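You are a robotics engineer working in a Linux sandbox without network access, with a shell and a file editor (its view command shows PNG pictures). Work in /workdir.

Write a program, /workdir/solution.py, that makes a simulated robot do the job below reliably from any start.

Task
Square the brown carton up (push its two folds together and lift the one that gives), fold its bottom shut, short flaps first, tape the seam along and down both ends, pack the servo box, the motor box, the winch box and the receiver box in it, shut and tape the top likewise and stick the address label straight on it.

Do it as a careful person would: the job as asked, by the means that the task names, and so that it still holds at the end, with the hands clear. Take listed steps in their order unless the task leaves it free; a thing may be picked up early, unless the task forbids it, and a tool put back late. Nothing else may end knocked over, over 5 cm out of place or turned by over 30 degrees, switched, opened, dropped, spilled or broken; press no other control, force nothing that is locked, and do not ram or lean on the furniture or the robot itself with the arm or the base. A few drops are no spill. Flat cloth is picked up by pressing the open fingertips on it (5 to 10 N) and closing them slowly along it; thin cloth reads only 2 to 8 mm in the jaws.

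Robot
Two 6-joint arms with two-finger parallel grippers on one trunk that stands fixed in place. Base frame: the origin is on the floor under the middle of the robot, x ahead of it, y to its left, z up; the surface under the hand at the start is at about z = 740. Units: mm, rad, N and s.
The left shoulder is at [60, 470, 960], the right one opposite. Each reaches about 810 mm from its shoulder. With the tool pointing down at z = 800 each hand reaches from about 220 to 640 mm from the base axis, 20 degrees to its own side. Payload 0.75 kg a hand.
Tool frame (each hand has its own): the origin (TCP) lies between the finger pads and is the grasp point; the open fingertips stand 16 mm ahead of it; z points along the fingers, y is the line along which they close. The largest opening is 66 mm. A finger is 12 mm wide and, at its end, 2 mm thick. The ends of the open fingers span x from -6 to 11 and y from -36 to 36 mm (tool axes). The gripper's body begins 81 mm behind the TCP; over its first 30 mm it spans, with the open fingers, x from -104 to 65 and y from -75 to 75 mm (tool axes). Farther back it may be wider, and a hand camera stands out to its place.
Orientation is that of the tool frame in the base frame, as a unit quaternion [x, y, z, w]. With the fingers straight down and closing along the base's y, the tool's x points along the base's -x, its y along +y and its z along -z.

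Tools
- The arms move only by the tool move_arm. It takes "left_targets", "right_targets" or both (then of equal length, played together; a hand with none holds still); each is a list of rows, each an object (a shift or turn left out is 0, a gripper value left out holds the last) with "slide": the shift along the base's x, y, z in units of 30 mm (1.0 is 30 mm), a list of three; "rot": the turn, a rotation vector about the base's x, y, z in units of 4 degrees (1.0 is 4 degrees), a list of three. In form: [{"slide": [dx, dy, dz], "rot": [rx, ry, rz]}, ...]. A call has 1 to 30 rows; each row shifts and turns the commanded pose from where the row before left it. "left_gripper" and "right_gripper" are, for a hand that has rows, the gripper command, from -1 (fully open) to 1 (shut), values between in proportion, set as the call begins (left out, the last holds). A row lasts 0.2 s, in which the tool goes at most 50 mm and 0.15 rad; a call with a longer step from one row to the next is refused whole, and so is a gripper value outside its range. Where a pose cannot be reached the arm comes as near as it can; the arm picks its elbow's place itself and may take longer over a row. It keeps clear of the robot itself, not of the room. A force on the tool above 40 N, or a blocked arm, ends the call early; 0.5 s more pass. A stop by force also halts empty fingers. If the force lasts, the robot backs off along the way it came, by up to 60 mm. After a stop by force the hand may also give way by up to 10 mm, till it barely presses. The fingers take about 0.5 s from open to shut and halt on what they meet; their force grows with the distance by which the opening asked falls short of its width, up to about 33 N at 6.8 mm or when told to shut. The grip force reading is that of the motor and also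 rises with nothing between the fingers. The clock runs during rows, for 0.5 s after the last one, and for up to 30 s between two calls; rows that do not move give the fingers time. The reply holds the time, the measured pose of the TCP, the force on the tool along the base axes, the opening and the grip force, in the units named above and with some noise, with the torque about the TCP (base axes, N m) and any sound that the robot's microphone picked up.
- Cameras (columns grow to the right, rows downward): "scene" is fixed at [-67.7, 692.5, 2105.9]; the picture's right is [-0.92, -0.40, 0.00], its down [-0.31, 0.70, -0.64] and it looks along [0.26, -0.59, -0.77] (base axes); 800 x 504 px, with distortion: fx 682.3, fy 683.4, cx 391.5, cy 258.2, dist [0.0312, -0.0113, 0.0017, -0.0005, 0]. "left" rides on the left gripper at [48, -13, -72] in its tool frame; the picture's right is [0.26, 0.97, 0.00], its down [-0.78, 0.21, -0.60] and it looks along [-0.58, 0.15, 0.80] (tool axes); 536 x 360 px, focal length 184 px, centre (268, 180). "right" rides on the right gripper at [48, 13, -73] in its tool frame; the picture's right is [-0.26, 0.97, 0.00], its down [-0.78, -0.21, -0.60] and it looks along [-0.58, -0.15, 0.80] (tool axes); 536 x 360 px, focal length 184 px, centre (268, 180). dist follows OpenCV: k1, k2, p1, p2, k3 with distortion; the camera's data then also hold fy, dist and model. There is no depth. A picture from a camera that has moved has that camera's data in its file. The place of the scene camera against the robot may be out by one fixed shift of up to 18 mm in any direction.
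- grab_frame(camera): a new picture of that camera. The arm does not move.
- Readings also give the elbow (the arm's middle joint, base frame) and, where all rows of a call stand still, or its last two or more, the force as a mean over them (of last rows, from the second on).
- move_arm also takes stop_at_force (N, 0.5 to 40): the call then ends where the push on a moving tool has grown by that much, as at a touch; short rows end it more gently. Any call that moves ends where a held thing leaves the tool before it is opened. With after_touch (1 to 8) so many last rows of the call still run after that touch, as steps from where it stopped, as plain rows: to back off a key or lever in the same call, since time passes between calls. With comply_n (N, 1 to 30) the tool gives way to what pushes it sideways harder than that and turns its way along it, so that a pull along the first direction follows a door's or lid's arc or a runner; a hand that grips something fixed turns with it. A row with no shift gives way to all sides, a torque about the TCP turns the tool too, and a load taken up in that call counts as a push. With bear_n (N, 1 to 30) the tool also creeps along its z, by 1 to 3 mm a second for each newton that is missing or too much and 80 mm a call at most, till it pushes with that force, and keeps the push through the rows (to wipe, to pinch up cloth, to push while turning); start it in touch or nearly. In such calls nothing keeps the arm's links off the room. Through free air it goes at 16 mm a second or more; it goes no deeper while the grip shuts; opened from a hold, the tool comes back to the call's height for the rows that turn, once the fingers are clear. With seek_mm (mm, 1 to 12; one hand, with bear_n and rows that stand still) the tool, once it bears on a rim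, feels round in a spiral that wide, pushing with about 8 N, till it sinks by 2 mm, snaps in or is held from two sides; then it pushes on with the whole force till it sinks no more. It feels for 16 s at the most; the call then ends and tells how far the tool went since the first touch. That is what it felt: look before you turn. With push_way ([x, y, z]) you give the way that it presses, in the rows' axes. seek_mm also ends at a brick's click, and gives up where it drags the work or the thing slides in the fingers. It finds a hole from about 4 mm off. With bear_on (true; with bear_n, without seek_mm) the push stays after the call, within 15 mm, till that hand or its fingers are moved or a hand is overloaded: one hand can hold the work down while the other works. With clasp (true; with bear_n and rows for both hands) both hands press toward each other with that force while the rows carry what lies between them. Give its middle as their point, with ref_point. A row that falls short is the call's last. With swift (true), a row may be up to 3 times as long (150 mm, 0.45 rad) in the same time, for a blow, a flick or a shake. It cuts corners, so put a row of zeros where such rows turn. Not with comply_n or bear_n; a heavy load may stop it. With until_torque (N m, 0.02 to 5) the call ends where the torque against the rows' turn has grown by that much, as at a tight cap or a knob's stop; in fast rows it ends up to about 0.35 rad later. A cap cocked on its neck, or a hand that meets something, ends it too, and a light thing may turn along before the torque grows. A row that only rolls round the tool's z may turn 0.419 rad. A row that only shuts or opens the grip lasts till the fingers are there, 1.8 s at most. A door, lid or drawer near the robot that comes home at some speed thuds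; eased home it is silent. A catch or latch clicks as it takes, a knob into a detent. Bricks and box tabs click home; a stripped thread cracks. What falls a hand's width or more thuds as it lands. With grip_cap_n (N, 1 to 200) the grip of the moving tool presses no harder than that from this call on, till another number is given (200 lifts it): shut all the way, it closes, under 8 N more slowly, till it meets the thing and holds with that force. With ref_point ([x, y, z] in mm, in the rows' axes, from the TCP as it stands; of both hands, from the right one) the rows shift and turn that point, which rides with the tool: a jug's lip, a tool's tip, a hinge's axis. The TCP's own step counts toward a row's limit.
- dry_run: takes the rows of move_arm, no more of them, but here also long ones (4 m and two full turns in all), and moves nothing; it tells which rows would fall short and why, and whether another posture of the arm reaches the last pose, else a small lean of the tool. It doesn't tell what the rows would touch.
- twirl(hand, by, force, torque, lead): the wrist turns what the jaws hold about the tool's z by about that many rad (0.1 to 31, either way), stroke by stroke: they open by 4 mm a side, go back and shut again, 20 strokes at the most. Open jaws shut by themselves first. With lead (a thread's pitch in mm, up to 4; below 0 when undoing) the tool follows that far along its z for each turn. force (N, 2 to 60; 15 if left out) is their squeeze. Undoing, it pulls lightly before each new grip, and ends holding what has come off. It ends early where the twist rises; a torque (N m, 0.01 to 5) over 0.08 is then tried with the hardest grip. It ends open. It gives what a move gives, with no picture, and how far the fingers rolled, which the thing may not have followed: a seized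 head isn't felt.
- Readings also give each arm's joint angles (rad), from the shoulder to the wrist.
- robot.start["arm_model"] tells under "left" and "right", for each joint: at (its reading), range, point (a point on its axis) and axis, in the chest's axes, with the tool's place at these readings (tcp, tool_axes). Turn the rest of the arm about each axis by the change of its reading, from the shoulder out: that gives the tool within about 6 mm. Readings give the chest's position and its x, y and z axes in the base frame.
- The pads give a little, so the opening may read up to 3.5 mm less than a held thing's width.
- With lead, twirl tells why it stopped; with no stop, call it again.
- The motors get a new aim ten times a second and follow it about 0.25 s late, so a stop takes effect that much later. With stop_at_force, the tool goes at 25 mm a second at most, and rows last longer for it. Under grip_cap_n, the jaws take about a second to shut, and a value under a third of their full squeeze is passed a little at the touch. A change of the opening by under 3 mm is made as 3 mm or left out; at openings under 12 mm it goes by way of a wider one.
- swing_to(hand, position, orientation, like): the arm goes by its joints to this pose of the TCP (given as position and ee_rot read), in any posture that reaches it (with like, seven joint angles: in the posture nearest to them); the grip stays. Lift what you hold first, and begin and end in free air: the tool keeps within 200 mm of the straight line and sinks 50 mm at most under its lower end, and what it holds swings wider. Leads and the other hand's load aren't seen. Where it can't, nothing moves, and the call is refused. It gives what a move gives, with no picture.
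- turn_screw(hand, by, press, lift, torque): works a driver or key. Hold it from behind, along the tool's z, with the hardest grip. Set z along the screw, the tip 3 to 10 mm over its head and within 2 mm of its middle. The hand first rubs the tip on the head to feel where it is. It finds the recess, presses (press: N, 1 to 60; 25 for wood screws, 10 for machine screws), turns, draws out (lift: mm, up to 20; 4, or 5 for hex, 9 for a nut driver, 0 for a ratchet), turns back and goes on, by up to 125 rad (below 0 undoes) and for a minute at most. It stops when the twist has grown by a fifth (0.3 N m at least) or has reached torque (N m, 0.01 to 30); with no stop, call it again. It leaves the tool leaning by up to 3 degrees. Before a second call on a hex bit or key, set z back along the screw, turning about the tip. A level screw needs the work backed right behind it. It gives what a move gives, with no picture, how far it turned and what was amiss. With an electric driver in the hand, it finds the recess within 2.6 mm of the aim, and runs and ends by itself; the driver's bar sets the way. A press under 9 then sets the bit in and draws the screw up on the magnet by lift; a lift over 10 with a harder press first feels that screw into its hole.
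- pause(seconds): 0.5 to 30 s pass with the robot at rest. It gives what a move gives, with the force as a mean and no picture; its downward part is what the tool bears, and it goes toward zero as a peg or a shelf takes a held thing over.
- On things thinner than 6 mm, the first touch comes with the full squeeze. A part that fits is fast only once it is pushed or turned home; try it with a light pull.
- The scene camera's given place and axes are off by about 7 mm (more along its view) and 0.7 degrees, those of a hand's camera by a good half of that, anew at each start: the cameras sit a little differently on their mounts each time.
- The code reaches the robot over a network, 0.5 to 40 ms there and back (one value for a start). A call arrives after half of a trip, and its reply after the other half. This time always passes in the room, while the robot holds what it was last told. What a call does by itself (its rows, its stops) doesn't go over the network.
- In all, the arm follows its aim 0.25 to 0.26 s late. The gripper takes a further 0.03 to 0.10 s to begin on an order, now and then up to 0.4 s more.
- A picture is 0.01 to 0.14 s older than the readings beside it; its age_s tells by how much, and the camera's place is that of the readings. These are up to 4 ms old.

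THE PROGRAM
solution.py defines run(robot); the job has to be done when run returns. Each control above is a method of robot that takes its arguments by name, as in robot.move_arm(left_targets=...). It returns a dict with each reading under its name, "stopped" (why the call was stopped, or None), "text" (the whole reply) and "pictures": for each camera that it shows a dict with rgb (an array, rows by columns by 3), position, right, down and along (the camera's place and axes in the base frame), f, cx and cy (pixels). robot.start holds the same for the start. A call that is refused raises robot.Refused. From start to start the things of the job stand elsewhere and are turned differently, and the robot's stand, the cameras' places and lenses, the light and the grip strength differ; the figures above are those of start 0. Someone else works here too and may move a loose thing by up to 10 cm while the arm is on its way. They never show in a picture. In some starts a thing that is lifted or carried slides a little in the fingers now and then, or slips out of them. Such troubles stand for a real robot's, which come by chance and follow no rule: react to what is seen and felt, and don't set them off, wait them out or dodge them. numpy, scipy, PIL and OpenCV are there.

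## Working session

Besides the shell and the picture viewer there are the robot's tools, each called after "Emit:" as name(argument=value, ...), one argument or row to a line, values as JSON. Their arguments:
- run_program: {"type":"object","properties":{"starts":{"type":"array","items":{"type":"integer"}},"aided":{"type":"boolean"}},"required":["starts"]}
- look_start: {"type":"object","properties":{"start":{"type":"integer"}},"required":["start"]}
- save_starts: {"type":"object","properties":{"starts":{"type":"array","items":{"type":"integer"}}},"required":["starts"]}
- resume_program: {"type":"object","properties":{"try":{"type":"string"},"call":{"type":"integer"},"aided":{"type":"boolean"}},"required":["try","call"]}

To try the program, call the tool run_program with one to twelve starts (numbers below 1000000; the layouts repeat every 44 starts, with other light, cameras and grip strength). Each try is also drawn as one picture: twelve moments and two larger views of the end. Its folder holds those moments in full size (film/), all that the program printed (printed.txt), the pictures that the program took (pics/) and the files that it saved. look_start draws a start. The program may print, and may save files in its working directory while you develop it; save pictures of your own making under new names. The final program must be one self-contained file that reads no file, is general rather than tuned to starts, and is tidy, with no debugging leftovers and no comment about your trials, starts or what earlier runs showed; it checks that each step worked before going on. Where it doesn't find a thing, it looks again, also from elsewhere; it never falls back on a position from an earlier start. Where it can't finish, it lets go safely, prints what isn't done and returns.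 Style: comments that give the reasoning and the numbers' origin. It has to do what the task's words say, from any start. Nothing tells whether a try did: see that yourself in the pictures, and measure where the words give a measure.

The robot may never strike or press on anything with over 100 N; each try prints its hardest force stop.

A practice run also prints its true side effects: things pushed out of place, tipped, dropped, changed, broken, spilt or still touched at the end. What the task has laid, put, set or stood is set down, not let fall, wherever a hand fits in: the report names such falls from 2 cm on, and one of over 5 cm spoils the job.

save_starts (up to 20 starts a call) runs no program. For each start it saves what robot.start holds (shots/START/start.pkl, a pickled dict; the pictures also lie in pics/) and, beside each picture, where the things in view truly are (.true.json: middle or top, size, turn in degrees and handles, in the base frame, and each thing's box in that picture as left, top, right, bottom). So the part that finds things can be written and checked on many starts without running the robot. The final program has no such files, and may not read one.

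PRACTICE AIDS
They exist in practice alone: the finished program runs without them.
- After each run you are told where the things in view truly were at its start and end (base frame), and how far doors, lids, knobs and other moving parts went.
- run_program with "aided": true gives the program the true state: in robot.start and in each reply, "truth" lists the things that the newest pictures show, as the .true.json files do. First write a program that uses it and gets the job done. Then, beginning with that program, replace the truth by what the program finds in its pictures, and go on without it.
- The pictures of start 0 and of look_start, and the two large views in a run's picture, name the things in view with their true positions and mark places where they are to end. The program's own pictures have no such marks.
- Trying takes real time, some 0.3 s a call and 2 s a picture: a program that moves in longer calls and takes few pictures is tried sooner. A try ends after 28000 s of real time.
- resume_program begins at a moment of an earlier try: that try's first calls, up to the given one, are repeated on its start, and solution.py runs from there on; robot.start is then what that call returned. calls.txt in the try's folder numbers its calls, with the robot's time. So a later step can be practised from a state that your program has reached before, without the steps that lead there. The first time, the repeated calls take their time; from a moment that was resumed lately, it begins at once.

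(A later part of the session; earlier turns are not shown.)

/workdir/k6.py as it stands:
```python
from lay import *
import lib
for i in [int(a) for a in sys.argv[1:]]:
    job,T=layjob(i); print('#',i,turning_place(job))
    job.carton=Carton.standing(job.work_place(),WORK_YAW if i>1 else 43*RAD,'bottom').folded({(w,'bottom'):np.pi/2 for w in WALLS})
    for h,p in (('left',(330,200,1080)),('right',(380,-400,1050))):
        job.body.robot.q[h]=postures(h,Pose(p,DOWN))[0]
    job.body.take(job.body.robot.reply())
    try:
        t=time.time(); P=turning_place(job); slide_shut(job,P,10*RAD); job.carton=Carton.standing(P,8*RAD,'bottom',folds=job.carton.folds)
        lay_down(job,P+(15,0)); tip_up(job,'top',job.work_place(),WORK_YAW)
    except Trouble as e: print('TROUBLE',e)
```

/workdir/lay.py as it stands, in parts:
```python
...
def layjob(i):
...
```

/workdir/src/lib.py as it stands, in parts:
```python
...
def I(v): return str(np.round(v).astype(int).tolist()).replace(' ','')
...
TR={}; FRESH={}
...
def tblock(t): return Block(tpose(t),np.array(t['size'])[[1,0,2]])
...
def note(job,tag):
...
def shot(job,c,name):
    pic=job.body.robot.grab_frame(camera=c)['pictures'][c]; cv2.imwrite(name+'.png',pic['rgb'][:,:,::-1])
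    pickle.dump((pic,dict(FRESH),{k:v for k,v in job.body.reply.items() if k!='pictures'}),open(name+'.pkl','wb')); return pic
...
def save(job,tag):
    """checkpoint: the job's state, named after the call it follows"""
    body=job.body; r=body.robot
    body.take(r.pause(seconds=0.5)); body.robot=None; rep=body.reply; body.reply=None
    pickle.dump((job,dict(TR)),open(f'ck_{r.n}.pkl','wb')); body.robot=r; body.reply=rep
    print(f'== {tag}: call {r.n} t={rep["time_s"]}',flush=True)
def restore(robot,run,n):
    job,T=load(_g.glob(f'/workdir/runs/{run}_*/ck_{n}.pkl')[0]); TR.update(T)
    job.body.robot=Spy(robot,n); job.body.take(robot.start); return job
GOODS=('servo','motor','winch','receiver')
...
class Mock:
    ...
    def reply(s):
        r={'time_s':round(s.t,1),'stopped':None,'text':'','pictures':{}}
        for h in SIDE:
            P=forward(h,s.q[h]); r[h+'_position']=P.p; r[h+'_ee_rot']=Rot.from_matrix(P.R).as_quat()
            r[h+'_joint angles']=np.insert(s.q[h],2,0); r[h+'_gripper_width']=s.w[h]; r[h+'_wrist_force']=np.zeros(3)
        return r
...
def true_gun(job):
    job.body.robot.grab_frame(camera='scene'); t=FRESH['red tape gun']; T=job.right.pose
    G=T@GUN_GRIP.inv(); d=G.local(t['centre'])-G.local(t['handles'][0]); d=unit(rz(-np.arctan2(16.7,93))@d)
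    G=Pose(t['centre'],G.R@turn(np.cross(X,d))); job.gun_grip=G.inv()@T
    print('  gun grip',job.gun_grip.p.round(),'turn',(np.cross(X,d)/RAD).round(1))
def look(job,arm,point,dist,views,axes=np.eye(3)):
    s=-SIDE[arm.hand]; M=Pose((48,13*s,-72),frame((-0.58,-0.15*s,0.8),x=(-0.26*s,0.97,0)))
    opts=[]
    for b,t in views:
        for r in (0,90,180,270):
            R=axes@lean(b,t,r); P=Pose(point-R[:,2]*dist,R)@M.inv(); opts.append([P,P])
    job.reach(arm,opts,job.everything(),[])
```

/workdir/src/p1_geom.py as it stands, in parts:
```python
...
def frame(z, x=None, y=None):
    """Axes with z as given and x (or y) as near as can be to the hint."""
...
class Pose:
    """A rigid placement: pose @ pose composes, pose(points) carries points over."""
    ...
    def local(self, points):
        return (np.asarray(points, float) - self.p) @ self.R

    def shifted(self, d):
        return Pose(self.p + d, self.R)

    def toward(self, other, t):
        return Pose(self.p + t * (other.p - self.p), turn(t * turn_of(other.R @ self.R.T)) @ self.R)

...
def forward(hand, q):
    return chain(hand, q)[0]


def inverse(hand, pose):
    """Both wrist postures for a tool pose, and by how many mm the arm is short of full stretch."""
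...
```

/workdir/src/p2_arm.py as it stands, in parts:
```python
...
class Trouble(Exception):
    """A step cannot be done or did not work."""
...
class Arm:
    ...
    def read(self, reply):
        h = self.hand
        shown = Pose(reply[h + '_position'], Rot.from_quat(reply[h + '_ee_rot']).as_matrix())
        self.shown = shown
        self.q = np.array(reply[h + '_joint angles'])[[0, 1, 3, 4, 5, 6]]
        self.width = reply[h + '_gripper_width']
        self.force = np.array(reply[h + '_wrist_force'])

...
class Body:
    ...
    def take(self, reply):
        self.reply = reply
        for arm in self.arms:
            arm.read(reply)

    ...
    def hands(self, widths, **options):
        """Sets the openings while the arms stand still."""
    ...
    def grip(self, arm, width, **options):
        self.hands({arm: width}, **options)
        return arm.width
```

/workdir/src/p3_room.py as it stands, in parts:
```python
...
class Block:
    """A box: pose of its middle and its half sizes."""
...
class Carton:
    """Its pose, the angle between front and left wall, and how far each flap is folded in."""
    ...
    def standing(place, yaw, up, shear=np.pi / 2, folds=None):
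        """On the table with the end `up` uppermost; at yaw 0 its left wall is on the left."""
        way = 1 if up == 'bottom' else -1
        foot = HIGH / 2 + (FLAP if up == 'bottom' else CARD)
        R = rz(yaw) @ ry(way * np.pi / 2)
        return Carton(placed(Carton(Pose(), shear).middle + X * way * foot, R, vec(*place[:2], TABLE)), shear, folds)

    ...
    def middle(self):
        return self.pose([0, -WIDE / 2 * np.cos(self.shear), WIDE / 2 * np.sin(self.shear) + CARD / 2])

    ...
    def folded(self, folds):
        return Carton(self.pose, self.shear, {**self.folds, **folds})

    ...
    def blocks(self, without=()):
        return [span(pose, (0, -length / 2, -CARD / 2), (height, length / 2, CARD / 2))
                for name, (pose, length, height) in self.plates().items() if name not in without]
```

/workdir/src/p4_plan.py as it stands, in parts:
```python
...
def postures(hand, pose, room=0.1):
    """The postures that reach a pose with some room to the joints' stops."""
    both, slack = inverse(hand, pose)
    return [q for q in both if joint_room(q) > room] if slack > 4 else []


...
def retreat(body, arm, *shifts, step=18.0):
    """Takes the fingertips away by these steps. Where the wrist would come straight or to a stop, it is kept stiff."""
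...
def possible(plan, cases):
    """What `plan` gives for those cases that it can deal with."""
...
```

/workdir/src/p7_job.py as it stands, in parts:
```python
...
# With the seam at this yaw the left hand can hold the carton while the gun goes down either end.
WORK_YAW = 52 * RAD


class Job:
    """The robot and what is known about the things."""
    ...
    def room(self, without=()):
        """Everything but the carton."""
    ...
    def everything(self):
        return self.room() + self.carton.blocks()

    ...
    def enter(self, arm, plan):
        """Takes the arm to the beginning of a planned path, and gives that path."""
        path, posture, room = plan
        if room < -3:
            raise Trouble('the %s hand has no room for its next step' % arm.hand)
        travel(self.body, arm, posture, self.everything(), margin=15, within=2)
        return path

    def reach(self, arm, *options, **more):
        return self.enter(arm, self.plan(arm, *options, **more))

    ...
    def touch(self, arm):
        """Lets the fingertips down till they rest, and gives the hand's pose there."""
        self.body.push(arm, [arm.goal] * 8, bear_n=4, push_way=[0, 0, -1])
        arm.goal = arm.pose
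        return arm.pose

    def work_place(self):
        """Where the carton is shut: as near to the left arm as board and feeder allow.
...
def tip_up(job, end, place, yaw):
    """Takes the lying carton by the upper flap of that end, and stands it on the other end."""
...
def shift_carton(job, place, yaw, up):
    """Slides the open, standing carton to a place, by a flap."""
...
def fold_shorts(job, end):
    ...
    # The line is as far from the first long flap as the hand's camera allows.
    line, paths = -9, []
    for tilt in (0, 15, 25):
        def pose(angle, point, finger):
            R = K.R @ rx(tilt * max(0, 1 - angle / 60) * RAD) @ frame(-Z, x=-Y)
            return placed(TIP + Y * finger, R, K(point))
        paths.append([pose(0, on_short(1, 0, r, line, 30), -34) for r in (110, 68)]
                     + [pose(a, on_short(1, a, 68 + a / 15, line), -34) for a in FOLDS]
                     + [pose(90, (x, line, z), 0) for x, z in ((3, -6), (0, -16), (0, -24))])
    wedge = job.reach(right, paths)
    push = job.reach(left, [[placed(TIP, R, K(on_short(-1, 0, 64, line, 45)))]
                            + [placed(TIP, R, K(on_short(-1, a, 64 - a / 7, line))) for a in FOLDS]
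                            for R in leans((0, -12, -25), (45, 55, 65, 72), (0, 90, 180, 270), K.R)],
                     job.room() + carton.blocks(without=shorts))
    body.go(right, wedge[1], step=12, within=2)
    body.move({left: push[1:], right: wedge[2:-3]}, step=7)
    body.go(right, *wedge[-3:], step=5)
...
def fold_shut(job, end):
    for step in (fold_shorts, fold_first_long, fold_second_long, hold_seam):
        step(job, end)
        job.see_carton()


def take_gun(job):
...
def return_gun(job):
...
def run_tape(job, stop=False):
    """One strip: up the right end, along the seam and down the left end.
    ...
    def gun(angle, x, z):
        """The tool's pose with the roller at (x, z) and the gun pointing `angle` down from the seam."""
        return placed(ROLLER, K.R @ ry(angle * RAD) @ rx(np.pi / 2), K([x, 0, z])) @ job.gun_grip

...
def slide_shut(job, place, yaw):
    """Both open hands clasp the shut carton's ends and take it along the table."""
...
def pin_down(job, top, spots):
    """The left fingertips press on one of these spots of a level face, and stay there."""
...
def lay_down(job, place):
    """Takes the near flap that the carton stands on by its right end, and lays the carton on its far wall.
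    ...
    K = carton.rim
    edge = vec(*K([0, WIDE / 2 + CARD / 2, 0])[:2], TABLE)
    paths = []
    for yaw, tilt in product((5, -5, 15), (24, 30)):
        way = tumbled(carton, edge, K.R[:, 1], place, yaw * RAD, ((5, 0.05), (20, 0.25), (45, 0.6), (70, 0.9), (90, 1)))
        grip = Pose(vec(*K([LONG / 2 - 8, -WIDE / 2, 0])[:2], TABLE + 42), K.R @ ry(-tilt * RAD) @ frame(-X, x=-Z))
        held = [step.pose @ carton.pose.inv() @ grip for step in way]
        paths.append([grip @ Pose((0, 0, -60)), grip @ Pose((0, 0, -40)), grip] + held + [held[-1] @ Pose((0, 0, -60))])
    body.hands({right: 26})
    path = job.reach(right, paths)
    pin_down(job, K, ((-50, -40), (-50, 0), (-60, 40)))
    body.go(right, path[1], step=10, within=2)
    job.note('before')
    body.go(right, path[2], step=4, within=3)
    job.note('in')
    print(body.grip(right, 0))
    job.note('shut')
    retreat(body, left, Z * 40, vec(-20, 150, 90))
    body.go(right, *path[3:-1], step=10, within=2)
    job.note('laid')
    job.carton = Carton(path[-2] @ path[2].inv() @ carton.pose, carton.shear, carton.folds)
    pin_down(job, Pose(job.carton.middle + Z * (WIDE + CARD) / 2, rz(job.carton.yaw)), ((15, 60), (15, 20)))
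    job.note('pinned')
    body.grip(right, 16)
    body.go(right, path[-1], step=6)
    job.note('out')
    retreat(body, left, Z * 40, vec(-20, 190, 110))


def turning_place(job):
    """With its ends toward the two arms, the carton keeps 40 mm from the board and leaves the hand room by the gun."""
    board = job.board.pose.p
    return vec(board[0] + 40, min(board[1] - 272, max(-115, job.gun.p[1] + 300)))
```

Emit:
resume_program(
  try="074_start1",
  call=266,
  aided=true,
)

```text
start 1: the program ran to its end; ended at 490 s after 79 calls; force stops 1, the hardest at 40 N; side effects: post board was pushed out of place; picture: runs/081_start1/film.png
truly, at the start (base frame, mm): brown carton middle [395.0, -148.0, 742.0], turned -90.0 degrees; servo box middle [289.0, 159.0, 765.0], turned -96.0 degrees; brown carton inside top [350.0, -148.0, 828.0], turned -90.0 degrees; motor box middle [279.0, 59.0, 769.0], turned -96.0 degrees; winch box middle [382.0, 149.0, 767.0], turned -96.0 degrees; receiver box middle [372.0, 50.0, 761.0], turned -96.0 degrees; address label middle [519.0, 82.0, 815.0], turned -90.0 degrees; goods board middle [331.0, 104.0, 744.0], turned -96.0 degrees; brown carton back wall middle [395.0, -318.0, 752.0], turned to 178.0 degrees (shut 90.0, open 0.0); brown carton back bottom flap middle [301.0, -318.0, 752.0], turned to 0.0 degrees (shut 90.0, open 0.0); brown carton left wall middle [395.0, -113.0, 749.0], turned to 2.0 degrees (shut 90.0, open 0.0); brown carton front bottom flap middle [301.0, -148.0, 742.0], turned to 0.0 degrees (shut 90.0, open 0.0); brown carton left bottom flap middle [305.0, -113.0, 749.0], turned to 0.0 degrees (shut 90.0, open 0.0); brown carton right wall middle [395.0, -353.0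, 745.0], turned to 2.0 degrees (shut 90.0, open 0.0); brown carton right bottom flap middle [305.0, -353.0, 745.0], turned to -0.0 degrees (shut 90.0, open 0.0); brown carton back top flap middle [489.0, -318.0, 752.0], turned to 0.0 degrees (shut 90.0, open 0.0)
truly, at the end (base frame, mm): brown carton middle [264.0, -34.0, 879.0], turned -100.0 degrees; servo box middle [297.0, 234.0, 765.0], turned -98.0 degrees; brown carton inside top [349.0, -50.0, 923.0], turned -100.0 degrees; motor box middle [281.0, 137.0, 769.0], turned -98.0 degrees; winch box middle [390.0, 220.0, 767.0], turned -98.0 degrees; address label middle [519.0, 82.0, 815.0], turned -90.0 degrees; brown carton right bottom flap middle [336.0, -125.0, 924.0], turned to 90.0 degrees (shut 90.0, open 0.0); brown carton back bottom flap middle [393.0, -53.0, 929.0], turned to 90.3 degrees (shut 90.0, open 0.0); brown carton front bottom flap middle [306.0, -43.0, 929.0], turned to 90.1 degrees (shut 90.0, open 0.0); brown carton right wall middle [330.0, -167.0, 876.0], turned to 91.4 degrees (shut 90.0, open 0.0); brown carton left bottom flap middle [364.0, 30.0, 927.0], turned to 90.0 degrees (shut 90.0, open 0.0); brown carton back wall middle [436.0, -59.0, 879.0], turned to 88.6 degrees (shut 90.0, open 0.0); brown carton left wall middle [370.0, 73.0, 882.0], turned to 91.4 degrees (shut 90.0, open 0.0); brown carton right top flap middle [330.0, -164.0, 786.0], turned to 1.2 degrees (shut 90.0, open 0.0); brown carton back top flap middle [435.0, -57.0, 785.0], turned to 1.5 degrees (shut 90.0, open 0.0); brown carton front top flap middle [263.0, -32.0, 785.0], turned to -1.5 degrees (shut 90.0, open 0.0)
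truly, parts that move: brown carton back wall turns from 90 (shut) to 0 (open) degrees: 178 at the start, 88.5 to 178 on the way, 88.6 at the end; brown carton back bottom flap turns from 90 (shut) to 0 (open) degrees: 0 at the start, 0 to 90.3 on the way, 90.3 at the end; brown carton left wall turns from 90 (shut) to 0 (open) degrees: 2 at the start, 2 to 91.5 on the way, 91.4 at the end; brown carton front bottom flap turns from 90 (shut) to 0 (open) degrees: 0 at the start, 0 to 90.2 on the way, 90.1 at the end; brown carton left bottom flap turns from 90 (shut) to 0 (open) degrees: 0 at the start, 0 to 90 on the way, 90 at the end; brown carton right wall turns from 90 (shut) to 0 (open) degrees: 2 at the start, 2 to 91.5 on the way, 91.4 at the end; brown carton right bottom flap turns from 90 (shut) to 0 (open) degrees: -0 at the start, -0 to 90 on the way, 90 at the end; brown carton back top flap turns from 90 (shut) to 0 (open) degrees: 0 at the start, -1.6 to 2.6 on the way, 1.5 at the end
  see C[320,-144,876] yaw 43 pitch 90 W92 fb=90 lb=90 bb=90 rb=90
[ 371. -168.]
   left room 15 (-87, 27, -44) slack 44 q5 0.8
   right room 15 (73, 21, 118) slack 205 q5 1.0
  277 slid L[-53,93,-28] F[-26,4,0] R[158,-52,-23] F[10,7,-2] C[369,-167,876] yaw 8 pitch 90 W92 fb=90 lb=90 bb=90 rb=90
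  see C[370,-167,876] yaw 8 pitch 90 W92 fb=90 lb=90 bb=90 rb=90
== slid: call 284 t=408.2
   right room 15 (98, 60, 0) slack 211 q5 1.2
   left room 15 (-80, 40, 0) slack 41 q5 0.9
  301 before L[-57,43,10] F[3,4,23] R[134,-86,-136] F[3,1,4] C[375,-172,876] yaw 8 pitch 90 W92 fb=90 lb=90 bt=3 bb=90 rt=2 rb=90
  304 in L[-61,55,10] F[1,9,24] R[100,-85,-157] F[15,2,-12] C[369,-156,876] yaw -7 pitch 90 W91 fb=90 lb=90 bt=3 bb=90 rt=2 rb=90
0.0
  306 shut L[-61,55,9] F[0,7,23] R[97,-87,-155] F[10,0,-8] C[369,-156,876] yaw -7 pitch 90 W91 fb=90 lb=90 bt=3 bb=90 rt=2 rb=90
  311 laid L[-211,44,94] F[7,5,-1] R[97,-94,-14] F[0,7,-8] C[365,-140,876] yaw -6 pitch 90 W91 fb=90 lb=90 bb=90 rb=90
   left room 15 (-80, 40, 0) slack 43 q5 0.9
  324 pinned L[393,-108,936] F[-9,14,26] R[289,-277,914] F[4,1,-5] C[363,-141,876] yaw -7 pitch 90 W91 fb=90 lb=90 bb=90 rb=90
  327 out L[393,-108,935] F[-7,13,26] R[329,-322,910] F[-8,1,4] C[363,-141,876] yaw -7 pitch 90 W91 fb=90 lb=90 bb=90 rb=90
  see C[357,-123,876] yaw -5 pitch 90 W91 ft=2 fb=90 lb=90 bb=90 rb=90
== laid: call 331 t=468.6
[ 336. -160.]
   right room 15 (83, 67, 104) slack 73 q5 1.1
  337 taken L[-216,-10,116] F[4,5,-2] R[67,-59,6] F[0,0,-8] C[352,-74,876] yaw -10 pitch 90 W91 fb=90 lb=90 bb=90 rb=90
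   >>340 stopped in row 3 (right hand): the force on the tool passed its limit at 40 L[2. 1. 0.] R[11.  9.  9.]
  340 up L[-216,-11,117] F[-1,2,0] R[16,-28,0] F[-10,10,9] C[347,-40,877] yaw -10 pitch 90 W91 ft=2 fb=90 lb=90 bt=-2 bb=90 rb=90
  see C[350,-47,879] yaw -10 pitch 89 W91 fb=90 lb=90 bb=90 rb=90
== upright: call 345 t=489.8
```

```bash
cd /workdir; python - <<'E'
s=open('src/p7_job.py').read()
s=s.replace("pin_down(job, K, ((-50, -40), (-50, 0), (-60, 40)))","pin_down(job, K, ((-85, -62),))")
s=s.replace("""    body.hands({right: 26})
    path = job.reach(right, paths)""","""    body.hands({right: 34})
    path = job.reach(right, paths)""")
s=s.replace("""    print(body.grip(right, 0))
""","""    if body.grip(right, 0) < 1:
        raise Trouble('the flap is not in the jaws')
""")
s=s.replace("((15, 60), (15, 20)))","((-25, 85),))")
open('src/p7_job.py','w').write(s)
E
python k6.py 0 3 6 13 17 19 2>&1 | grep -v '^0' | sed 's/ *\(.\)[a-z]* room \(-*[0-9]*\) (.*) slack \([0-9]*\) q5.*/\1\2\/\3/' | tr '\n' ' ' | sed 's/ #/\n#/g'; grep -n "shut = 0\|s.shut" src/lib.py | head -3
```

```text
# 0 [ 379. -278.] l15/36 r15/149 r15/232 l11/39 TROUBLE the flap is not in the jaws
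# 3 [ 375. -115.] l15/47 r15/158 r15/207 l15/109 TROUBLE the flap is not in the jaws
# 6 [ 467. -115.] l15/82 r15/78 r15/174 l15/92 TROUBLE the flap is not in the jaws
# 13 [ 477. -119.] l15/39 r15/69 r15/164 l15/43 TROUBLE the flap is not in the jaws
# 17 [ 474. -213.] l15/38 r15/87 r15/160 l15/23 TROUBLE the flap is not in the jaws
# 19 [ 480. -215.] l15/33 r15/82 r15/153 l11/44 TROUBLE the flap is not in the jaws 117:        LEAD[:]=0; s.q.update(q or {}); s.w={'left':66.,'right':66.}; s.t=0; s.n=0; s.start=s.reply(); s.shut=0
133:            if h+'_gripper' in k: s.w[h]=max(s.shut if h=='right' else 0,(1-k[h+'_gripper'])*33)
```

```bash
cd /workdir; sed -i 's/s.start=s.reply(); s.shut=0/s.start=s.reply(); s.shut=2.2/' src/lib.py
python k6.py 0 3 6 13 17 19 2>&1 | grep -v '^0' | sed 's/ *\(.\)[a-z]* room \(-*[0-9]*\) (.*) slack \([0-9]*\) q5.*/\1\2\/\3/' | tr '\n' ' ' | sed 's/ #/\n#/g'
cat > solution.py <<'E'
import sys; sys.path.insert(0,'/workdir/src'); from lib import *
Job.see_carton=true_carton
def run(robot):
    job=restore(robot,'081',284); b=job.body; L,R=b.arms
    try:
        P=turning_place(job)
        lay_down(job,P+(15,0)); job.see_carton(); save(job,'laid')
        print(job.work_place()); tip_up(job,'top',job.work_place(),WORK_YAW); job.see_carton(); save(job,'upright')
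    except Trouble as e: print('TROUBLE',e)
E
```

```text
# 0 [ 379. -278.] l15/36 r15/149 r15/232 l11/39 l13/29 r15/177
# 3 [ 375. -115.] l15/47 r15/158 r15/207 l15/109 l15/84 r15/69
# 6 [ 467. -115.] l15/82 r15/78 r15/174 l15/92 l15/57 r15/20
# 13 [ 477. -119.] l15/39 r15/69 r15/164 l15/43 l15/48 r15/14
# 17 [ 474. -213.] l15/38 r15/87 r15/160 l15/23 l13/37 r15/69
# 19 [ 480. -215.] l15/33 r15/82 r15/153 l11/44 l12/34 r15/66 
```

Emit:
resume_program(
  try="081_start1",
  call=284,
  aided=true,
)

```text
start 1: the program ran to its end; ended at 500 s after 70 calls; force stops 0; side effects: none; picture: runs/082_start1/film.png
truly, at the start (base frame, mm): brown carton middle [395.0, -148.0, 742.0], turned -90.0 degrees; servo box middle [289.0, 159.0, 765.0], turned -96.0 degrees; brown carton inside top [350.0, -148.0, 828.0], turned -90.0 degrees; motor box middle [279.0, 59.0, 769.0], turned -96.0 degrees; winch box middle [382.0, 149.0, 767.0], turned -96.0 degrees; receiver box middle [372.0, 50.0, 761.0], turned -96.0 degrees; address label middle [519.0, 82.0, 815.0], turned -90.0 degrees; goods board middle [331.0, 104.0, 744.0], turned -96.0 degrees; brown carton back wall middle [395.0, -318.0, 752.0], turned to 178.0 degrees (shut 90.0, open 0.0); brown carton back bottom flap middle [301.0, -318.0, 752.0], turned to 0.0 degrees (shut 90.0, open 0.0); brown carton left wall middle [395.0, -113.0, 749.0], turned to 2.0 degrees (shut 90.0, open 0.0); brown carton front bottom flap middle [301.0, -148.0, 742.0], turned to 0.0 degrees (shut 90.0, open 0.0); brown carton left bottom flap middle [305.0, -113.0, 749.0], turned to 0.0 degrees (shut 90.0, open 0.0); brown carton right wall middle [395.0, -353.0, 745.0], turned to 2.0 degrees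 (shut 90.0, open 0.0); brown carton right bottom flap middle [305.0, -353.0, 745.0], turned to -0.0 degrees (shut 90.0, open 0.0); brown carton back top flap middle [489.0, -318.0, 752.0], turned to 0.0 degrees (shut 90.0, open 0.0)
truly, at the end (base frame, mm): brown carton middle [392.0, -93.0, 792.0], turned -38.0 degrees; servo box middle [289.0, 160.0, 765.0], turned -96.0 degrees; brown carton inside top [339.0, -162.0, 748.0], turned -38.0 degrees; motor box middle [278.0, 62.0, 769.0], turned -96.0 degrees; winch box middle [382.0, 150.0, 767.0], turned -96.0 degrees; receiver box middle [372.0, 51.0, 761.0], turned -96.0 degrees; address label middle [519.0, 82.0, 815.0], turned -90.0 degrees; brown carton front top flap middle [393.0, -91.0, 886.0], turned to -2.5 degrees (shut 90.0, open 0.0); brown carton left top flap middle [241.0, -86.0, 883.0], turned to 0.5 degrees (shut 90.0, open 0.0); brown carton right top flap middle [427.0, -229.0, 882.0], turned to 12.0 degrees (shut 90.0, open 0.0); brown carton back top flap middle [283.0, -226.0, 887.0], turned to 1.1 degrees (shut 90.0, open 0.0); brown carton left wall middle [241.0, -86.0, 793.0], turned to 91.6 degrees (shut 90.0, open 0.0); brown carton front bottom flap middle [366.0, -127.0, 742.0], turned to 90.0 degrees (shut 90.0, open 0.0); brown carton left bottom flap middle [274.0, -113.0, 746.0], turned to 89.7 degrees (shut 90.0, open 0.0); brown carton back wall middle [282.0, -227.0, 793.0], turned to 88.4 degrees (shut 90.0, open 0.0); brown carton right wall middle [433.0, -235.0, 793.0], turned to 91.6 degrees (shut 90.0, open 0.0)
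truly, parts that move: brown carton back wall turns from 90 (shut) to 0 (open) degrees: 178 at the start, 88.4 to 178 on the way, 88.4 at the end; brown carton back bottom flap turns from 90 (shut) to 0 (open) degrees: 0 at the start, 0 to 90.3 on the way, 89.9 at the end; brown carton left wall turns from 90 (shut) to 0 (open) degrees: 2 at the start, 2 to 91.6 on the way, 91.6 at the end; brown carton front bottom flap turns from 90 (shut) to 0 (open) degrees: 0 at the start, 0 to 90.2 on the way, 90 at the end; brown carton left bottom flap turns from 90 (shut) to 0 (open) degrees: 0 at the start, 0 to 90 on the way, 89.7 at the end; brown carton right wall turns from 90 (shut) to 0 (open) degrees: 2 at the start, 2 to 91.6 on the way, 91.6 at the end; brown carton right bottom flap turns from 90 (shut) to 0 (open) degrees: -0 at the start, -0 to 90 on the way, 89.7 at the end; brown carton back top flap turns from 90 (shut) to 0 (open) degrees: 0 at the start, 0 to 1.9 on the way, 1.1 at the end
   right room 15 (98, 60, 0) slack 211 q5 1.2
   left room 15 (-105, 40, 0) slack 71 q5 1.0
  302 before L[-81,-61,9] F[0,2,24] R[135,-86,-135] F[1,-3,5] C[374,-171,876] yaw 8 pitch 90 W92 fb=90 lb=90 bb=90 rb=90
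  306 in L[-81,-61,9] F[-2,1,24] R[99,-86,-154] F[3,0,-12] C[374,-171,876] yaw 8 pitch 90 W92 ft=-2 fb=90 lb=90 bb=90 rt=35 rb=90
  308 shut L[-81,-61,9] F[-2,2,23] R[99,-85,-153] F[4,3,-9] C[375,-170,876] yaw 8 pitch 90 W92 ft=-2 fb=90 lb=90 bb=90 rt=34 rb=90
  312 laid L[-239,-58,106] F[8,5,0] R[97,-92,-16] F[-1,8,-5] C[386,-171,830] yaw 5 pitch 2 W92 ft=-2 fb=90 lb=90 bt=2 bb=90 rt=34 rb=90
   left room 15 (-105, 40, 0) slack 48 q5 1.1
  325 pinned L[356,-87,924] F[6,-3,23] R[294,-276,912] F[5,0,-5] C[386,-172,829] yaw 5 pitch 1 W92 fb=90 lb=90 bb=90 rt=34 rb=90
  328 out L[359,-87,925] F[5,0,24] R[326,-323,908] F[-8,1,5] C[394,-171,828] yaw 8 pitch 0 W92 fb=90 lb=90 bb=90 rt=12 rb=90
  see C[393,-170,829] yaw 9 pitch -0 W92 fb=90 lb=90 bb=90 rt=12 rb=90
== laid: call 334 t=469.6
[ 336. -160.]
   right room 15 (-24, 67, -104) slack 89 q5 1.6
  343 taken L[335,106,1048] F[4,-3,0] R[305,-190,940] F[1,-1,-6] C[389,-170,834] yaw 8 pitch -6 W92 ft=-15 fb=90 lb=90 bb=90 rt=12 rb=90
  349 up L[335,107,1049] F[3,-3,-1] R[394,-100,892] F[6,14,-3] C[336,-162,797] yaw 52 pitch -87 W92 ft=-3 fb=90 lb=90 bb=90 rt=12 rb=90
  see C[337,-160,793] yaw 52 pitch -90 W92 ft=-2 fb=90 lb=90 bb=90 rt=12 rb=90
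== upright: call 354 t=499.5
```

```bash
cd /workdir
cat >> src/p7_job.py <<'E'


PACKING_YAW = 85 * RAD


def packing_place(job):
    """Side on and well to the right of the board, so that a box can be put down between the two."""
    board = job.board.pose.p
    return vec(board[0] + 5, max(job.gun.p[1] + 190, min(board[1] - 370, -200)))


def box_grips(box, slants):
    """Tool poses on a box, in its own frame. A slant leans the fingers toward the camera, about the jaws' line."""
    up = np.argmax(np.abs(box.pose.R[2]))
    top = box.half[up]
    point = box.pose.p + Z * max(top - 14, 20 - top)
    return [box.pose.inv() @ Pose(point, frame(-Z, y=way * box.pose.R[:, k]) @ ry(slant * RAD))
            for k in range(3) if k != up and box.half[k] < 27 for way in (1, -1) for slant in slants]


def from_above(pose, height):
    return [pose.shifted(Z * height), pose]


def into_carton(job, box, grip, slot):
    """The ways in which the hand can bring a box to a slot: along its fingers, with its back toward the middle."""
    K = job.carton.rim
    hand = box.pose @ grip
    level = frame(Z, y=hand.R[:, 1])
    under = Pose(box.pose.p - Z * np.abs(box.pose.R[2]) @ box.half, level)
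    ways = []
    for flip in (0, np.pi):
        end = K @ Pose(slot, rz(flip)) @ under.inv() @ hand
        ways.append([end.shifted(Z * 205 - K.R[:, 0] * slot[0] * 0.7), end])
    return ways


def carry_box(job, arm, name, take, put):
    """Picks a box up and sets it down, along two planned paths."""
    body = job.body
    box = job.goods[name]
    width = 2 * np.abs(take[0][1].R[:, 1] @ box.pose.R) @ box.half
    body.hands({arm: OPEN})
    above, grip = job.enter(arm, take)
    body.go(arm, grip, step=10, within=2)
    if not width - 5 < body.grip(arm, width - 5) < width + 3:
        print('grip', arm.width, width)
    held = grip.inv() @ box.pose
    del job.goods[name]
    arm.load = np.array([[*held.p, np.linalg.norm(box.half) - 6]])
    body.go(arm, above, step=10)
    path = job.enter(arm, put)
    job.note('over')
    body.go(arm, path[1].toward(path[0], 0.5), step=12, within=2)
    body.go(arm, path[1].shifted(Z * 6), step=10, within=2)
    job.note('down')
    down = job.touch(arm)
    job.note('touch')
    body.grip(arm, width + 14)
    arm.load, arm.lag = None, np.zeros(6)
    body.go(arm, path[1].toward(path[0], 0.5), path[0], step=12)
    return Block(down @ held, 2 * box.half)


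def packing_plan(job, name, box, slot):
    """The right hand's way to a box and from there into the carton."""
    others = job.room(without=[name]) + job.carton.blocks()

    def plans(grip):
        return (job.plan(job.right, [from_above(box.pose @ grip, 55)], others, []),
                job.plan(job.right, into_carton(job, box, grip, slot), job.everything(), [], enough=8))

    return max(possible(plans, box_grips(box, (8, 15, 22, -24, -32))), key=ease)


def ease(plans):
    """How comfortable two plans are, in mm of clearance; a nearly stretched arm counts as tight."""
    return min(min(room, 3 + min(inverse(hand, pose)[1] for pose in path for hand in SIDE
                                 if np.allclose(forward(hand, q).p, path[0].p, atol=1)) / 8) for path, q, room in plans)


def relay_plan(job, name, slot):
    """The left hand's way to a box and from there to a spot where the right hand can take it."""
    box, board = job.goods[name], job.board
    others = job.room(without=[name]) + job.carton.blocks()
    height = np.abs(box.pose.R[2]) @ box.half
    long = box.pose.R[:, np.argmax(box.half * (np.abs(box.pose.R[2]) < 0.5))]
    R = rz(np.arctan(long[0] / long[1])) @ box.pose.R

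    def plans(y):
        spot = vec(board.pose.p[0] - 60, y, TABLE)
        inside = board.pose.local(spot)[:2]
        outside = np.max(np.abs(inside) - board.half[:2])
        there = Block(Pose(spot + Z * (height + 2 * board.half[2] * (outside < 0)), R), 2 * box.half)
        if -25 < outside < 45 or any(np.linalg.norm((b.pose.p - spot)[:2]) < 85 for n, b in job.goods.items() if n != name):
            raise Trouble('there is no free spot for the %s box' % name)
        onward = ease(packing_plan(job, name, there, slot))
        both = max(possible(lambda grip: [job.plan(job.left, [from_above(b.pose @ grip, 55)], others, []) for b in (box, there)],
                            box_grips(box, (0, 18, 32, -18, -32, -45))), key=ease)
        return min(onward, ease(both)) - abs(y) / 200, both

    return max(possible(plans, np.arange(-125, 101, 25)), key=lambda found: found[0])[1]


def pack(job):
    floor = -HIGH + CARD
    slots = [vec(54, 0, floor), vec(-54, 0, floor)]
    for name in GOODS:
        slot = slots.pop(0)
        try:
            plan = packing_plan(job, name, job.goods[name], slot)
        except Trouble:
            plan = None
        print(name, plan and round(ease(plan)))
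        if not plan or ease(plan) < 5:
            both = relay_plan(job, name, slot)
            print('relay', round(ease(both)), both[1][0][1].p.round())
            job.goods[name] = carry_box(job, job.left, name, *both)
            retreat(job.body, job.left, vec(-20, 170, 130))
            plan = packing_plan(job, name, job.goods[name], slot)
            print(round(ease(plan)))
        box = carry_box(job, job.right, name, *plan)
        slots.append(job.carton.rim.local(box.pose.p) * (1, 0, 1) + Z * np.abs(box.pose.R[2]) @ box.half)
E
python - <<'E'
s=open('/workdir/src/p7_job.py').read()
s=s.replace("Z * np.abs(box.pose.R[2]) @ box.half","Z * (np.abs(box.pose.R[2]) @ box.half)")
s=s.replace("WORK_YAW = 52 * RAD\n","WORK_YAW = 52 * RAD\nGOODS = ('servo', 'motor', 'winch', 'receiver')\n")
open('/workdir/src/p7_job.py','w').write(s)
E
cat > k10.py <<'E'
from lay import *
import lib
Job.enter=lib._enter
for i in [int(a) for a in sys.argv[1:]]:
    job,T=layjob(i); P=packing_place(job); print('#',i,I(job.board.pose.p[:2]),I(P))
    job.carton=Carton.standing(P,PACKING_YAW,'top').folded({(w,'bottom'):np.pi/2 for w in WALLS}).folded({('right','top'):12*RAD})
    for h,p in (('left',(330,300,1080)),('right',(380,-400,1050))):
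        job.body.robot.q[h]=postures(h,Pose(p,DOWN))[0]
    job.body.take(job.body.robot.reply())
    try:
        t=time.time(); pack(job); print(round(time.time()-t),'s')
    except Trouble as e: print('TROUBLE',e)
E
python k10.py 0 1 2 3 6 7 13 17 19 2>&1 | grep -v ^grip | tr '\n' ' ' | sed 's/ #/\n#/g'
```

```text
# 0 [339,-6] [344,-376] servo 6 motor 6 winch 6 receiver 6 1 s
# 1 [331,104] [336,-266] servo 6 motor 6 winch None relay 15 [271. -50. 762.] 6 receiver 6 2 s
# 2 [390,113] [395,-257] servo None relay 12 [330. -50. 760.] 6 motor 6 winch None relay 15 [330.  50. 771.] 6 receiver 6 3 s
# 3 [335,198] [340,-200] servo None relay 14 [275.   0. 760.] 6 motor -11 relay 14 [275.   0. 766.] 6 winch None relay 14 [275.   0. 762.] 6 receiver None relay 14 [275.   0. 760.] 6 8 s
# 6 [427,214] [432,-200] servo None relay 15 [367.  50. 760.] 6 motor None relay 15 [367. -25. 766.] 6 winch None relay 15 [367.  50. 762.] 6 receiver None relay 15 [367. -25. 760.] 6 7 s
# 7 [431,106] [436,-264] servo None relay 9 [371. -50. 760.] 6 motor 6 winch None relay 15 [371. -50. 762.] 6 receiver None relay 15 [371.  50. 769.] 6 4 s
# 13 [437,153] [442,-217] servo None relay 11 [377. -50. 760.] 6 motor -14 relay 15 [377. -25. 766.] 6 winch None relay 15 [377. -50. 762.] 6 receiver None relay 15 [377. -25. 760.] 6 5 s
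# 17 [434,59] [439,-311] servo 6 motor 6 winch None relay 15 [374.  25. 771.] 6 receiver 6 2 s
# 19 [440,57] [445,-313] servo 6 motor 6 winch None relay 15 [380.  25. 771.] 6 receiver 6 2 s 
```

```bash
cd /workdir; sed -i "s/tip_up(job,'top',job.work_place(),WORK_YAW)/tip_up(job,'top',packing_place(job),PACKING_YAW); shift_carton(job,job.work_place(),WORK_YAW,'top')/" k6.py
python k6.py 0 1 3 6 13 17 19 2>&1 | grep -v '^0' | sed 's/ *\(.\)[a-z]* room \(-*[0-9]*\) (.*) slack \([0-9]*\) q5.*/\1\2\/\3/' | tr '\n' ' ' | sed 's/ #/\n#/g'
cat > solution.py <<'E'
import sys; sys.path.insert(0,'/workdir/src'); from lib import *
Job.see_carton=true_carton
_n=Job.note
def nt(job,tag):
    _n(job,tag)
    if tag=='touch':
        job.body.robot.grab_frame(camera='right'); K=job.carton.rim
        print('     ',{n:I(K.local(FRESH[n+' box']['centre'])) for n in GOODS if n+' box' in FRESH})
Job.note=nt
def run(robot):
    job=restore(robot,'082',334); b=job.body; L,R=b.arms
    try:
        print(packing_place(job)); tip_up(job,'top',packing_place(job),PACKING_YAW); job.see_carton(); save(job,'upright')
        job.goods={n:tblock(TR[n+' box']) for n in GOODS}
        pack(job); job.see_carton(); save(job,'packed')
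        shift_carton(job,job.work_place(),WORK_YAW,'top'); job.see_carton(); save(job,'shifted')
    except Trouble as e: print('TROUBLE',e)
E
```

```text
# 0 [ 379. -278.] l15/36 r15/149 r15/232 l11/39 l13/29 r15/132 r15/200
# 1 [ 371. -168.] l15/44 r15/182 r15/210 l15/70 l15/48 r15/200 r15/87
# 3 [ 375. -115.] l15/47 r15/158 r15/207 l15/109 l15/84 r15/147 r15/68
# 6 [ 467. -115.] l15/82 r15/78 r15/174 l15/92 l15/57 r15/40 r15/179
# 13 [ 477. -119.] l15/39 r15/69 r15/164 l15/43 l15/48 r15/44 r15/172
# 17 [ 474. -213.] l15/38 r15/87 r15/160 l15/23 l13/37 r15/65 r15/178
# 19 [ 480. -215.] l15/33 r15/82 r15/153 l11/44 l12/34 r15/62 r15/173 
```

Emit:
resume_program(
  try="082_start1",
  call=334,
  aided=true,
)

```text
start 1: the program ran to its end; ended at 801 s after 249 calls; force stops 0; side effects: none; picture: runs/083_start1/film.png
truly, at the start (base frame, mm): brown carton middle [395.0, -148.0, 742.0], turned -90.0 degrees; servo box middle [289.0, 159.0, 765.0], turned -96.0 degrees; brown carton inside top [350.0, -148.0, 828.0], turned -90.0 degrees; motor box middle [279.0, 59.0, 769.0], turned -96.0 degrees; winch box middle [382.0, 149.0, 767.0], turned -96.0 degrees; receiver box middle [372.0, 50.0, 761.0], turned -96.0 degrees; address label middle [519.0, 82.0, 815.0], turned -90.0 degrees; goods board middle [331.0, 104.0, 744.0], turned -96.0 degrees; brown carton back wall middle [395.0, -318.0, 752.0], turned to 178.0 degrees (shut 90.0, open 0.0); brown carton back bottom flap middle [301.0, -318.0, 752.0], turned to 0.0 degrees (shut 90.0, open 0.0); brown carton left wall middle [395.0, -113.0, 749.0], turned to 2.0 degrees (shut 90.0, open 0.0); brown carton front bottom flap middle [301.0, -148.0, 742.0], turned to 0.0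 degrees (shut 90.0, open 0.0); brown carton left bottom flap middle [305.0, -113.0, 749.0], turned to 0.0 degrees (shut 90.0, open 0.0); brown carton right wall middle [395.0, -353.0, 745.0], turned to 2.0 degrees (shut 90.0, open 0.0); brown carton right bottom flap middle [305.0, -353.0, 745.0], turned to -0.0 degrees (shut 90.0, open 0.0); brown carton back top flap middle [489.0, -318.0, 752.0], turned to 0.0 degrees (shut 90.0, open 0.0)
truly, at the end (base frame, mm): brown carton middle [391.0, -97.0, 793.0], turned -36.0 degrees; motor box middle [293.0, -134.0, 767.0], turned 144.0 degrees; winch box middle [380.0, -201.0, 797.0], turned -35.0 degrees; receiver box middle [293.0, -136.0, 799.0], turned 144.0 degrees; address label middle [519.0, 82.0, 815.0], turned -90.0 degrees; brown carton front top flap middle [392.0, -95.0, 886.0], turned to -3.7 degrees (shut 90.0, open 0.0); brown carton right top flap middle [428.0, -233.0, 881.0], turned to 12.0 degrees (shut 90.0, open 0.0); brown carton left top flap middle [239.0, -94.0, 882.0], turned to 0.5 degrees (shut 90.0, open 0.0); brown carton back top flap middle [284.0, -234.0, 886.0], turned to 1.1 degrees (shut 90.0, open 0.0); goods board middle [327.0, 106.0, 744.0], turned -96.0 degrees; brown carton right wall middle [435.0, -238.0, 792.0], turned to 91.6 degrees (shut 90.0, open 0.0); brown carton front bottom flap middle [365.0, -132.0, 742.0], turned to 89.9 degrees (shut 90.0, open 0.0); brown carton left wall middle [239.0, -94.0, 792.0], turned to 91.6 degrees (shut 90.0, open 0.0); brown carton right bottom flap middle [401.0, -211.0, 746.0], turned to 89.7 degrees (shut 90.0, open 0.0); brown carton back wall middle [284.0, -234.0, 792.0], turned to 88.4 degrees (shut 90.0, open 0.0); brown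 carton left bottom flap middle [273.0, -120.0, 746.0], turned to 89.7 degrees (shut 90.0, open 0.0)
truly, parts that move: brown carton back wall turns from 90 (shut) to 0 (open) degrees: 178 at the start, 88.4 to 178 on the way, 88.4 at the end; brown carton back bottom flap turns from 90 (shut) to 0 (open) degrees: 0 at the start, 0 to 90.2 on the way, 89.9 at the end; brown carton left wall turns from 90 (shut) to 0 (open) degrees: 2 at the start, 2 to 91.6 on the way, 91.6 at the end; brown carton front bottom flap turns from 90 (shut) to 0 (open) degrees: 0 at the start, 0 to 90.2 on the way, 89.9 at the end; brown carton left bottom flap turns from 90 (shut) to 0 (open) degrees: 0 at the start, 0 to 89.9 on the way, 89.7 at the end; brown carton right wall turns from 90 (shut) to 0 (open) degrees: 2 at the start, 2 to 91.6 on the way, 91.6 at the end; brown carton right bottom flap turns from 90 (shut) to 0 (open) degrees: -0 at the start, -0 to 89.9 on the way, 89.7 at the end; brown carton back top flap turns from 90 (shut) to 0 (open) degrees: 0 at the start, 0 to 1.9 on the way, 1.1 at the end
[4,3,-2] C[333,-267,793] yaw 85 pitch -90 W92 ft=-2 fb=90 lb=90 bb=90 rt=12 rb=90
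  476 down L[-80,208,-92] F[-8,14,2] R[-20,0,119] F[4,3,-2] C[333,-267,793] yaw 85 pitch -90 W92 ft=-2 fb=90 lb=90 bb=90 rt=12 rb=90
  478 touch L[-78,204,-96] F[-1,3,10] R[-20,0,119] F[4,3,-2] C[333,-267,793] yaw 85 pitch -90 W92 ft=-2 fb=90 lb=90 bb=90 rt=12 rb=90
      {'servo': '[54,-1,-81]', 'motor': '[-52,-1,-77]'}
4
   right room 15 (-90, 32, 0) slack 42 q5 1.8
   right room 4 (-5, 32, 0) slack 247 q5 1.0
  498 over L[-114,382,84] F[2,-3,-2] R[24,0,159] F[5,7,0] C[334,-268,793] yaw 85 pitch -90 W92 ft=-2 fb=90 lb=90 bb=90 rt=12 rb=90
  505 down L[-114,382,85] F[1,-2,-1] R[62,0,-41] F[-1,0,-8] C[333,-267,793] yaw 85 pitch -90 W92 ft=-2 fb=90 lb=90 bb=90 rt=12 rb=90
  507 touch L[-114,382,85] F[1,-2,-2] R[65,0,-46] F[1,1,3] C[333,-267,793] yaw 85 pitch -90 W92 ft=-2 fb=90 lb=90 bb=90 rt=12 rb=90
      {'servo': '[54,-1,-81]', 'motor': '[-52,-1,-77]', 'winch': '[56,-2,-40]', 'receiver': '[13,321,-83]'}
receiver 4
relay 15 [271. -50. 760.]
   left room 15 (-96, 18, 0) slack 124 q5 0.8
   left room 15 (-90, 18, 0) slack 99 q5 0.8
  529 over L[-79,209,-46] F[-2,4,-5] R[23,2,160] F[3,4,-3] C[333,-267,793] yaw 85 pitch -90 W92 ft=-2 fb=90 lb=90 bb=90 rt=12 rb=90
  532 down L[-79,208,-94] F[-5,9,4] R[23,2,160] F[3,3,-1] C[333,-267,793] yaw 85 pitch -90 W92 ft=-2 fb=90 lb=90 bb=90 rt=12 rb=90
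  534 touch L[-78,205,-98] F[-6,9,7] R[23,3,161] F[2,3,-1] C[333,-267,793] yaw 85 pitch -90 W92 ft=-2 fb=90 lb=90 bb=90 rt=12 rb=90
      {'servo': '[54,-1,-81]', 'motor': '[-52,-1,-77]', 'winch': '[56,-3,-47]', 'receiver': '[-80,208,-92]'}
4
   right room 15 (-90, 32, 0) slack 41 q5 1.8
   right room 4 (175, 32, 0) slack 138 q5 1.8
  551 over L[-115,376,84] F[1,-1,-2] R[-22,1,155] F[10,6,1] C[333,-268,793] yaw 85 pitch -90 W92 ft=-2 fb=90 lb=90 bb=90 rt=12 rb=90
  557 down L[-115,376,85] F[1,-1,-2] R[-61,1,-42] F[-6,-4,0] C[333,-268,793] yaw 85 pitch -90 W92 ft=-2 fb=90 lb=90 bb=90 rt=12 rb=90
  559 touch L[-114,376,86] F[1,-1,-1] R[-61,-1,-48] F[3,1,10] C[333,-267,793] yaw 85 pitch -90 W92 ft=-2 fb=90 lb=90 bb=90 rt=12 rb=90
      {'servo': '[54,-1,-81]', 'motor': '[-52,-1,-77]', 'winch': '[56,-3,-47]', 'receiver': '[-52,-3,-45]'}
  see C[333,-267,793] yaw 85 pitch -90 W92 ft=-2 fb=90 lb=90 bb=90 rt=12 rb=90
== packed: call 567 t=785.6
   right room 15 (-178, 20, 7) slack 70 q5 1.6
  see C[337,-166,793] yaw 54 pitch -90 W92 ft=-4 fb=90 lb=90 bb=90 rt=12 rb=90
== shifted: call 583 t=801.1
```

```bash
cd /workdir
sed -i 's/for x, z in ((3, -6), (0, -16), (0, -24))\])/for x, z in ((3, -6), (0, -15), (0, -21))])/' src/p7_job.py
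cat > solution.py <<'E'
import sys; sys.path.insert(0,'/workdir/src'); from lib import *
Job.see_carton=true_carton
_n=Job.note
Job.note=lambda job,tag: _n(job,tag) if tag=='roll' else None
def run(robot):
    job=restore(robot,'083',583); b=job.body; L,R=b.arms
    try:
        fold_shut(job,'top'); save(job,'shut')
        t=TR['red tape gun']; job.gun=Pose(t['centre'],rz(t['yaw']*RAD))
        take_gun(job); true_gun(job); run_tape(job); job.see_carton(); save(job,'taped'); return_gun(job); save(job,'gun back')
        lab=job.label.p
        look(job,L,lab+(-30,0,0),150,[(-60,45),(-45,55),(-30,55)]); shot(job,'left','lab1')
        look(job,L,lab+(-30,0,0),130,[(-30,75),(-45,80),(-70,80)]); shot(job,'left','lab2'); shot(job,'scene','sc')
        print([t for n,t in TR.items() if 'label' in n]); save(job,'looked')
    except Trouble as e: print('TROUBLE',e)
E
```

```text
(no output)
```

Emit:
resume_program(
  try="083_start1",
  call=583,
  aided=true,
)

```text
start 1: the program ran to its end; ended at 844 s after 21 calls; force stops 0; side effects: post carton is still touched; picture: runs/084_start1/film.png
truly, at the start (base frame, mm): brown carton middle [395.0, -148.0, 742.0], turned -90.0 degrees; servo box middle [289.0, 159.0, 765.0], turned -96.0 degrees; brown carton inside top [350.0, -148.0, 828.0], turned -90.0 degrees; motor box middle [279.0, 59.0, 769.0], turned -96.0 degrees; winch box middle [382.0, 149.0, 767.0], turned -96.0 degrees; receiver box middle [372.0, 50.0, 761.0], turned -96.0 degrees; address label middle [519.0, 82.0, 815.0], turned -90.0 degrees; goods board middle [331.0, 104.0, 744.0], turned -96.0 degrees; brown carton back wall middle [395.0, -318.0, 752.0], turned to 178.0 degrees (shut 90.0, open 0.0); brown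 carton back bottom flap middle [301.0, -318.0, 752.0], turned to 0.0 degrees (shut 90.0, open 0.0); brown carton left wall middle [395.0, -113.0, 749.0], turned to 2.0 degrees (shut 90.0, open 0.0); brown carton front bottom flap middle [301.0, -148.0, 742.0], turned to 0.0 degrees (shut 90.0, open 0.0); brown carton left bottom flap middle [305.0, -113.0, 749.0], turned to 0.0 degrees (shut 90.0, open 0.0); brown carton right wall middle [395.0, -353.0, 745.0], turned to 2.0 degrees (shut 90.0, open 0.0); brown carton right bottom flap middle [305.0, -353.0, 745.0], turned to -0.0 degrees (shut 90.0, open 0.0); brown carton back top flap middle [489.0, -318.0, 752.0], turned to 0.0 degrees (shut 90.0, open 0.0)
truly, at the end (base frame, mm): brown carton middle [367.0, -131.0, 792.0], turned -27.0 degrees; servo box middle [371.0, -232.0, 763.0], turned -27.0 degrees; brown carton inside top [327.0, -208.0, 748.0], turned -27.0 degrees; motor box middle [277.0, -182.0, 767.0], turned 152.0 degrees; winch box middle [373.0, -234.0, 797.0], turned -26.0 degrees; receiver box middle [278.0, -184.0, 799.0], turned 153.0 degrees; address label middle [519.0, 82.0, 815.0], turned -90.0 degrees; brown carton front top flap middle [365.0, -135.0, 886.0], turned to 6.4 degrees (shut 90.0, open 0.0); brown carton left top flap middle [248.0, -168.0, 863.0], turned to 56.7 degrees (shut 90.0, open 0.0); brown carton left wall middle [217.0, -151.0, 792.0], turned to 91.6 degrees (shut 90.0, open 0.0); brown carton front bottom flap middle [347.0, -169.0, 742.0], turned to 90.0 degrees (shut 90.0, open 0.0); brown carton left bottom flap middle [255.0, -172.0, 745.0], turned to 89.7 degrees (shut 90.0, open 0.0); brown carton back top flap middle [284.0, -282.0, 886.0], turned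 to 1.0 degrees (shut 90.0, open 0.0); brown carton right top flap middle [396.0, -242.0, 844.0], turned to 83.4 degrees (shut 90.0, open 0.0); goods board middle [327.0, 106.0, 744.0], turned -96.0 degrees; brown carton back bottom flap middle [303.0, -244.0, 742.0], turned to 90.0 degrees (shut 90.0, open 0.0)
truly, parts that move: brown carton back wall turns from 90 (shut) to 0 (open) degrees: 178 at the start, 88.4 to 178 on the way, 88.4 at the end; brown carton back bottom flap turns from 90 (shut) to 0 (open) degrees: 0 at the start, 0 to 90 on the way, 90 at the end; brown carton left wall turns from 90 (shut) to 0 (open) degrees: 2 at the start, 2 to 91.6 on the way, 91.6 at the end; brown carton front bottom flap turns from 90 (shut) to 0 (open) degrees: 0 at the start, 0 to 90 on the way, 90 at the end; brown carton left bottom flap turns from 90 (shut) to 0 (open) degrees: 0 at the start, 0 to 89.7 on the way, 89.7 at the end; brown carton right wall turns from 90 (shut) to 0 (open) degrees: 2 at the start, 2 to 91.6 on the way, 91.6 at the end; brown carton right bottom flap turns from 90 (shut) to 0 (open) degrees: -0 at the start, -0 to -0 on the way, -0 at the end; brown carton back top flap turns from 90 (shut) to 0 (open) degrees: 0 at the start, 0 to 1.2 on the way, 1 at the end
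   right room 15 (0, 0, -54) slack 127 q5 1.3
   left room 13 (-36, 45, 90) slack 83 q5 0.8
  see C[335,-168,792] yaw 53 pitch -90 W92 ft=-4 fb=90 lt=95 lb=90 bb=90 rt=103 rb=90
   left room 15 (-97, 45, -90) slack 129 q5 0.7
  see C[325,-206,792] yaw 63 pitch -90 W92 ft=6 fb=90 lt=57 lb=90 bb=90 rt=83 rb=90
   right room -7 (93, 30, 90) slack 325 q5 0.9
TROUBLE the right hand has no room for its next step
```

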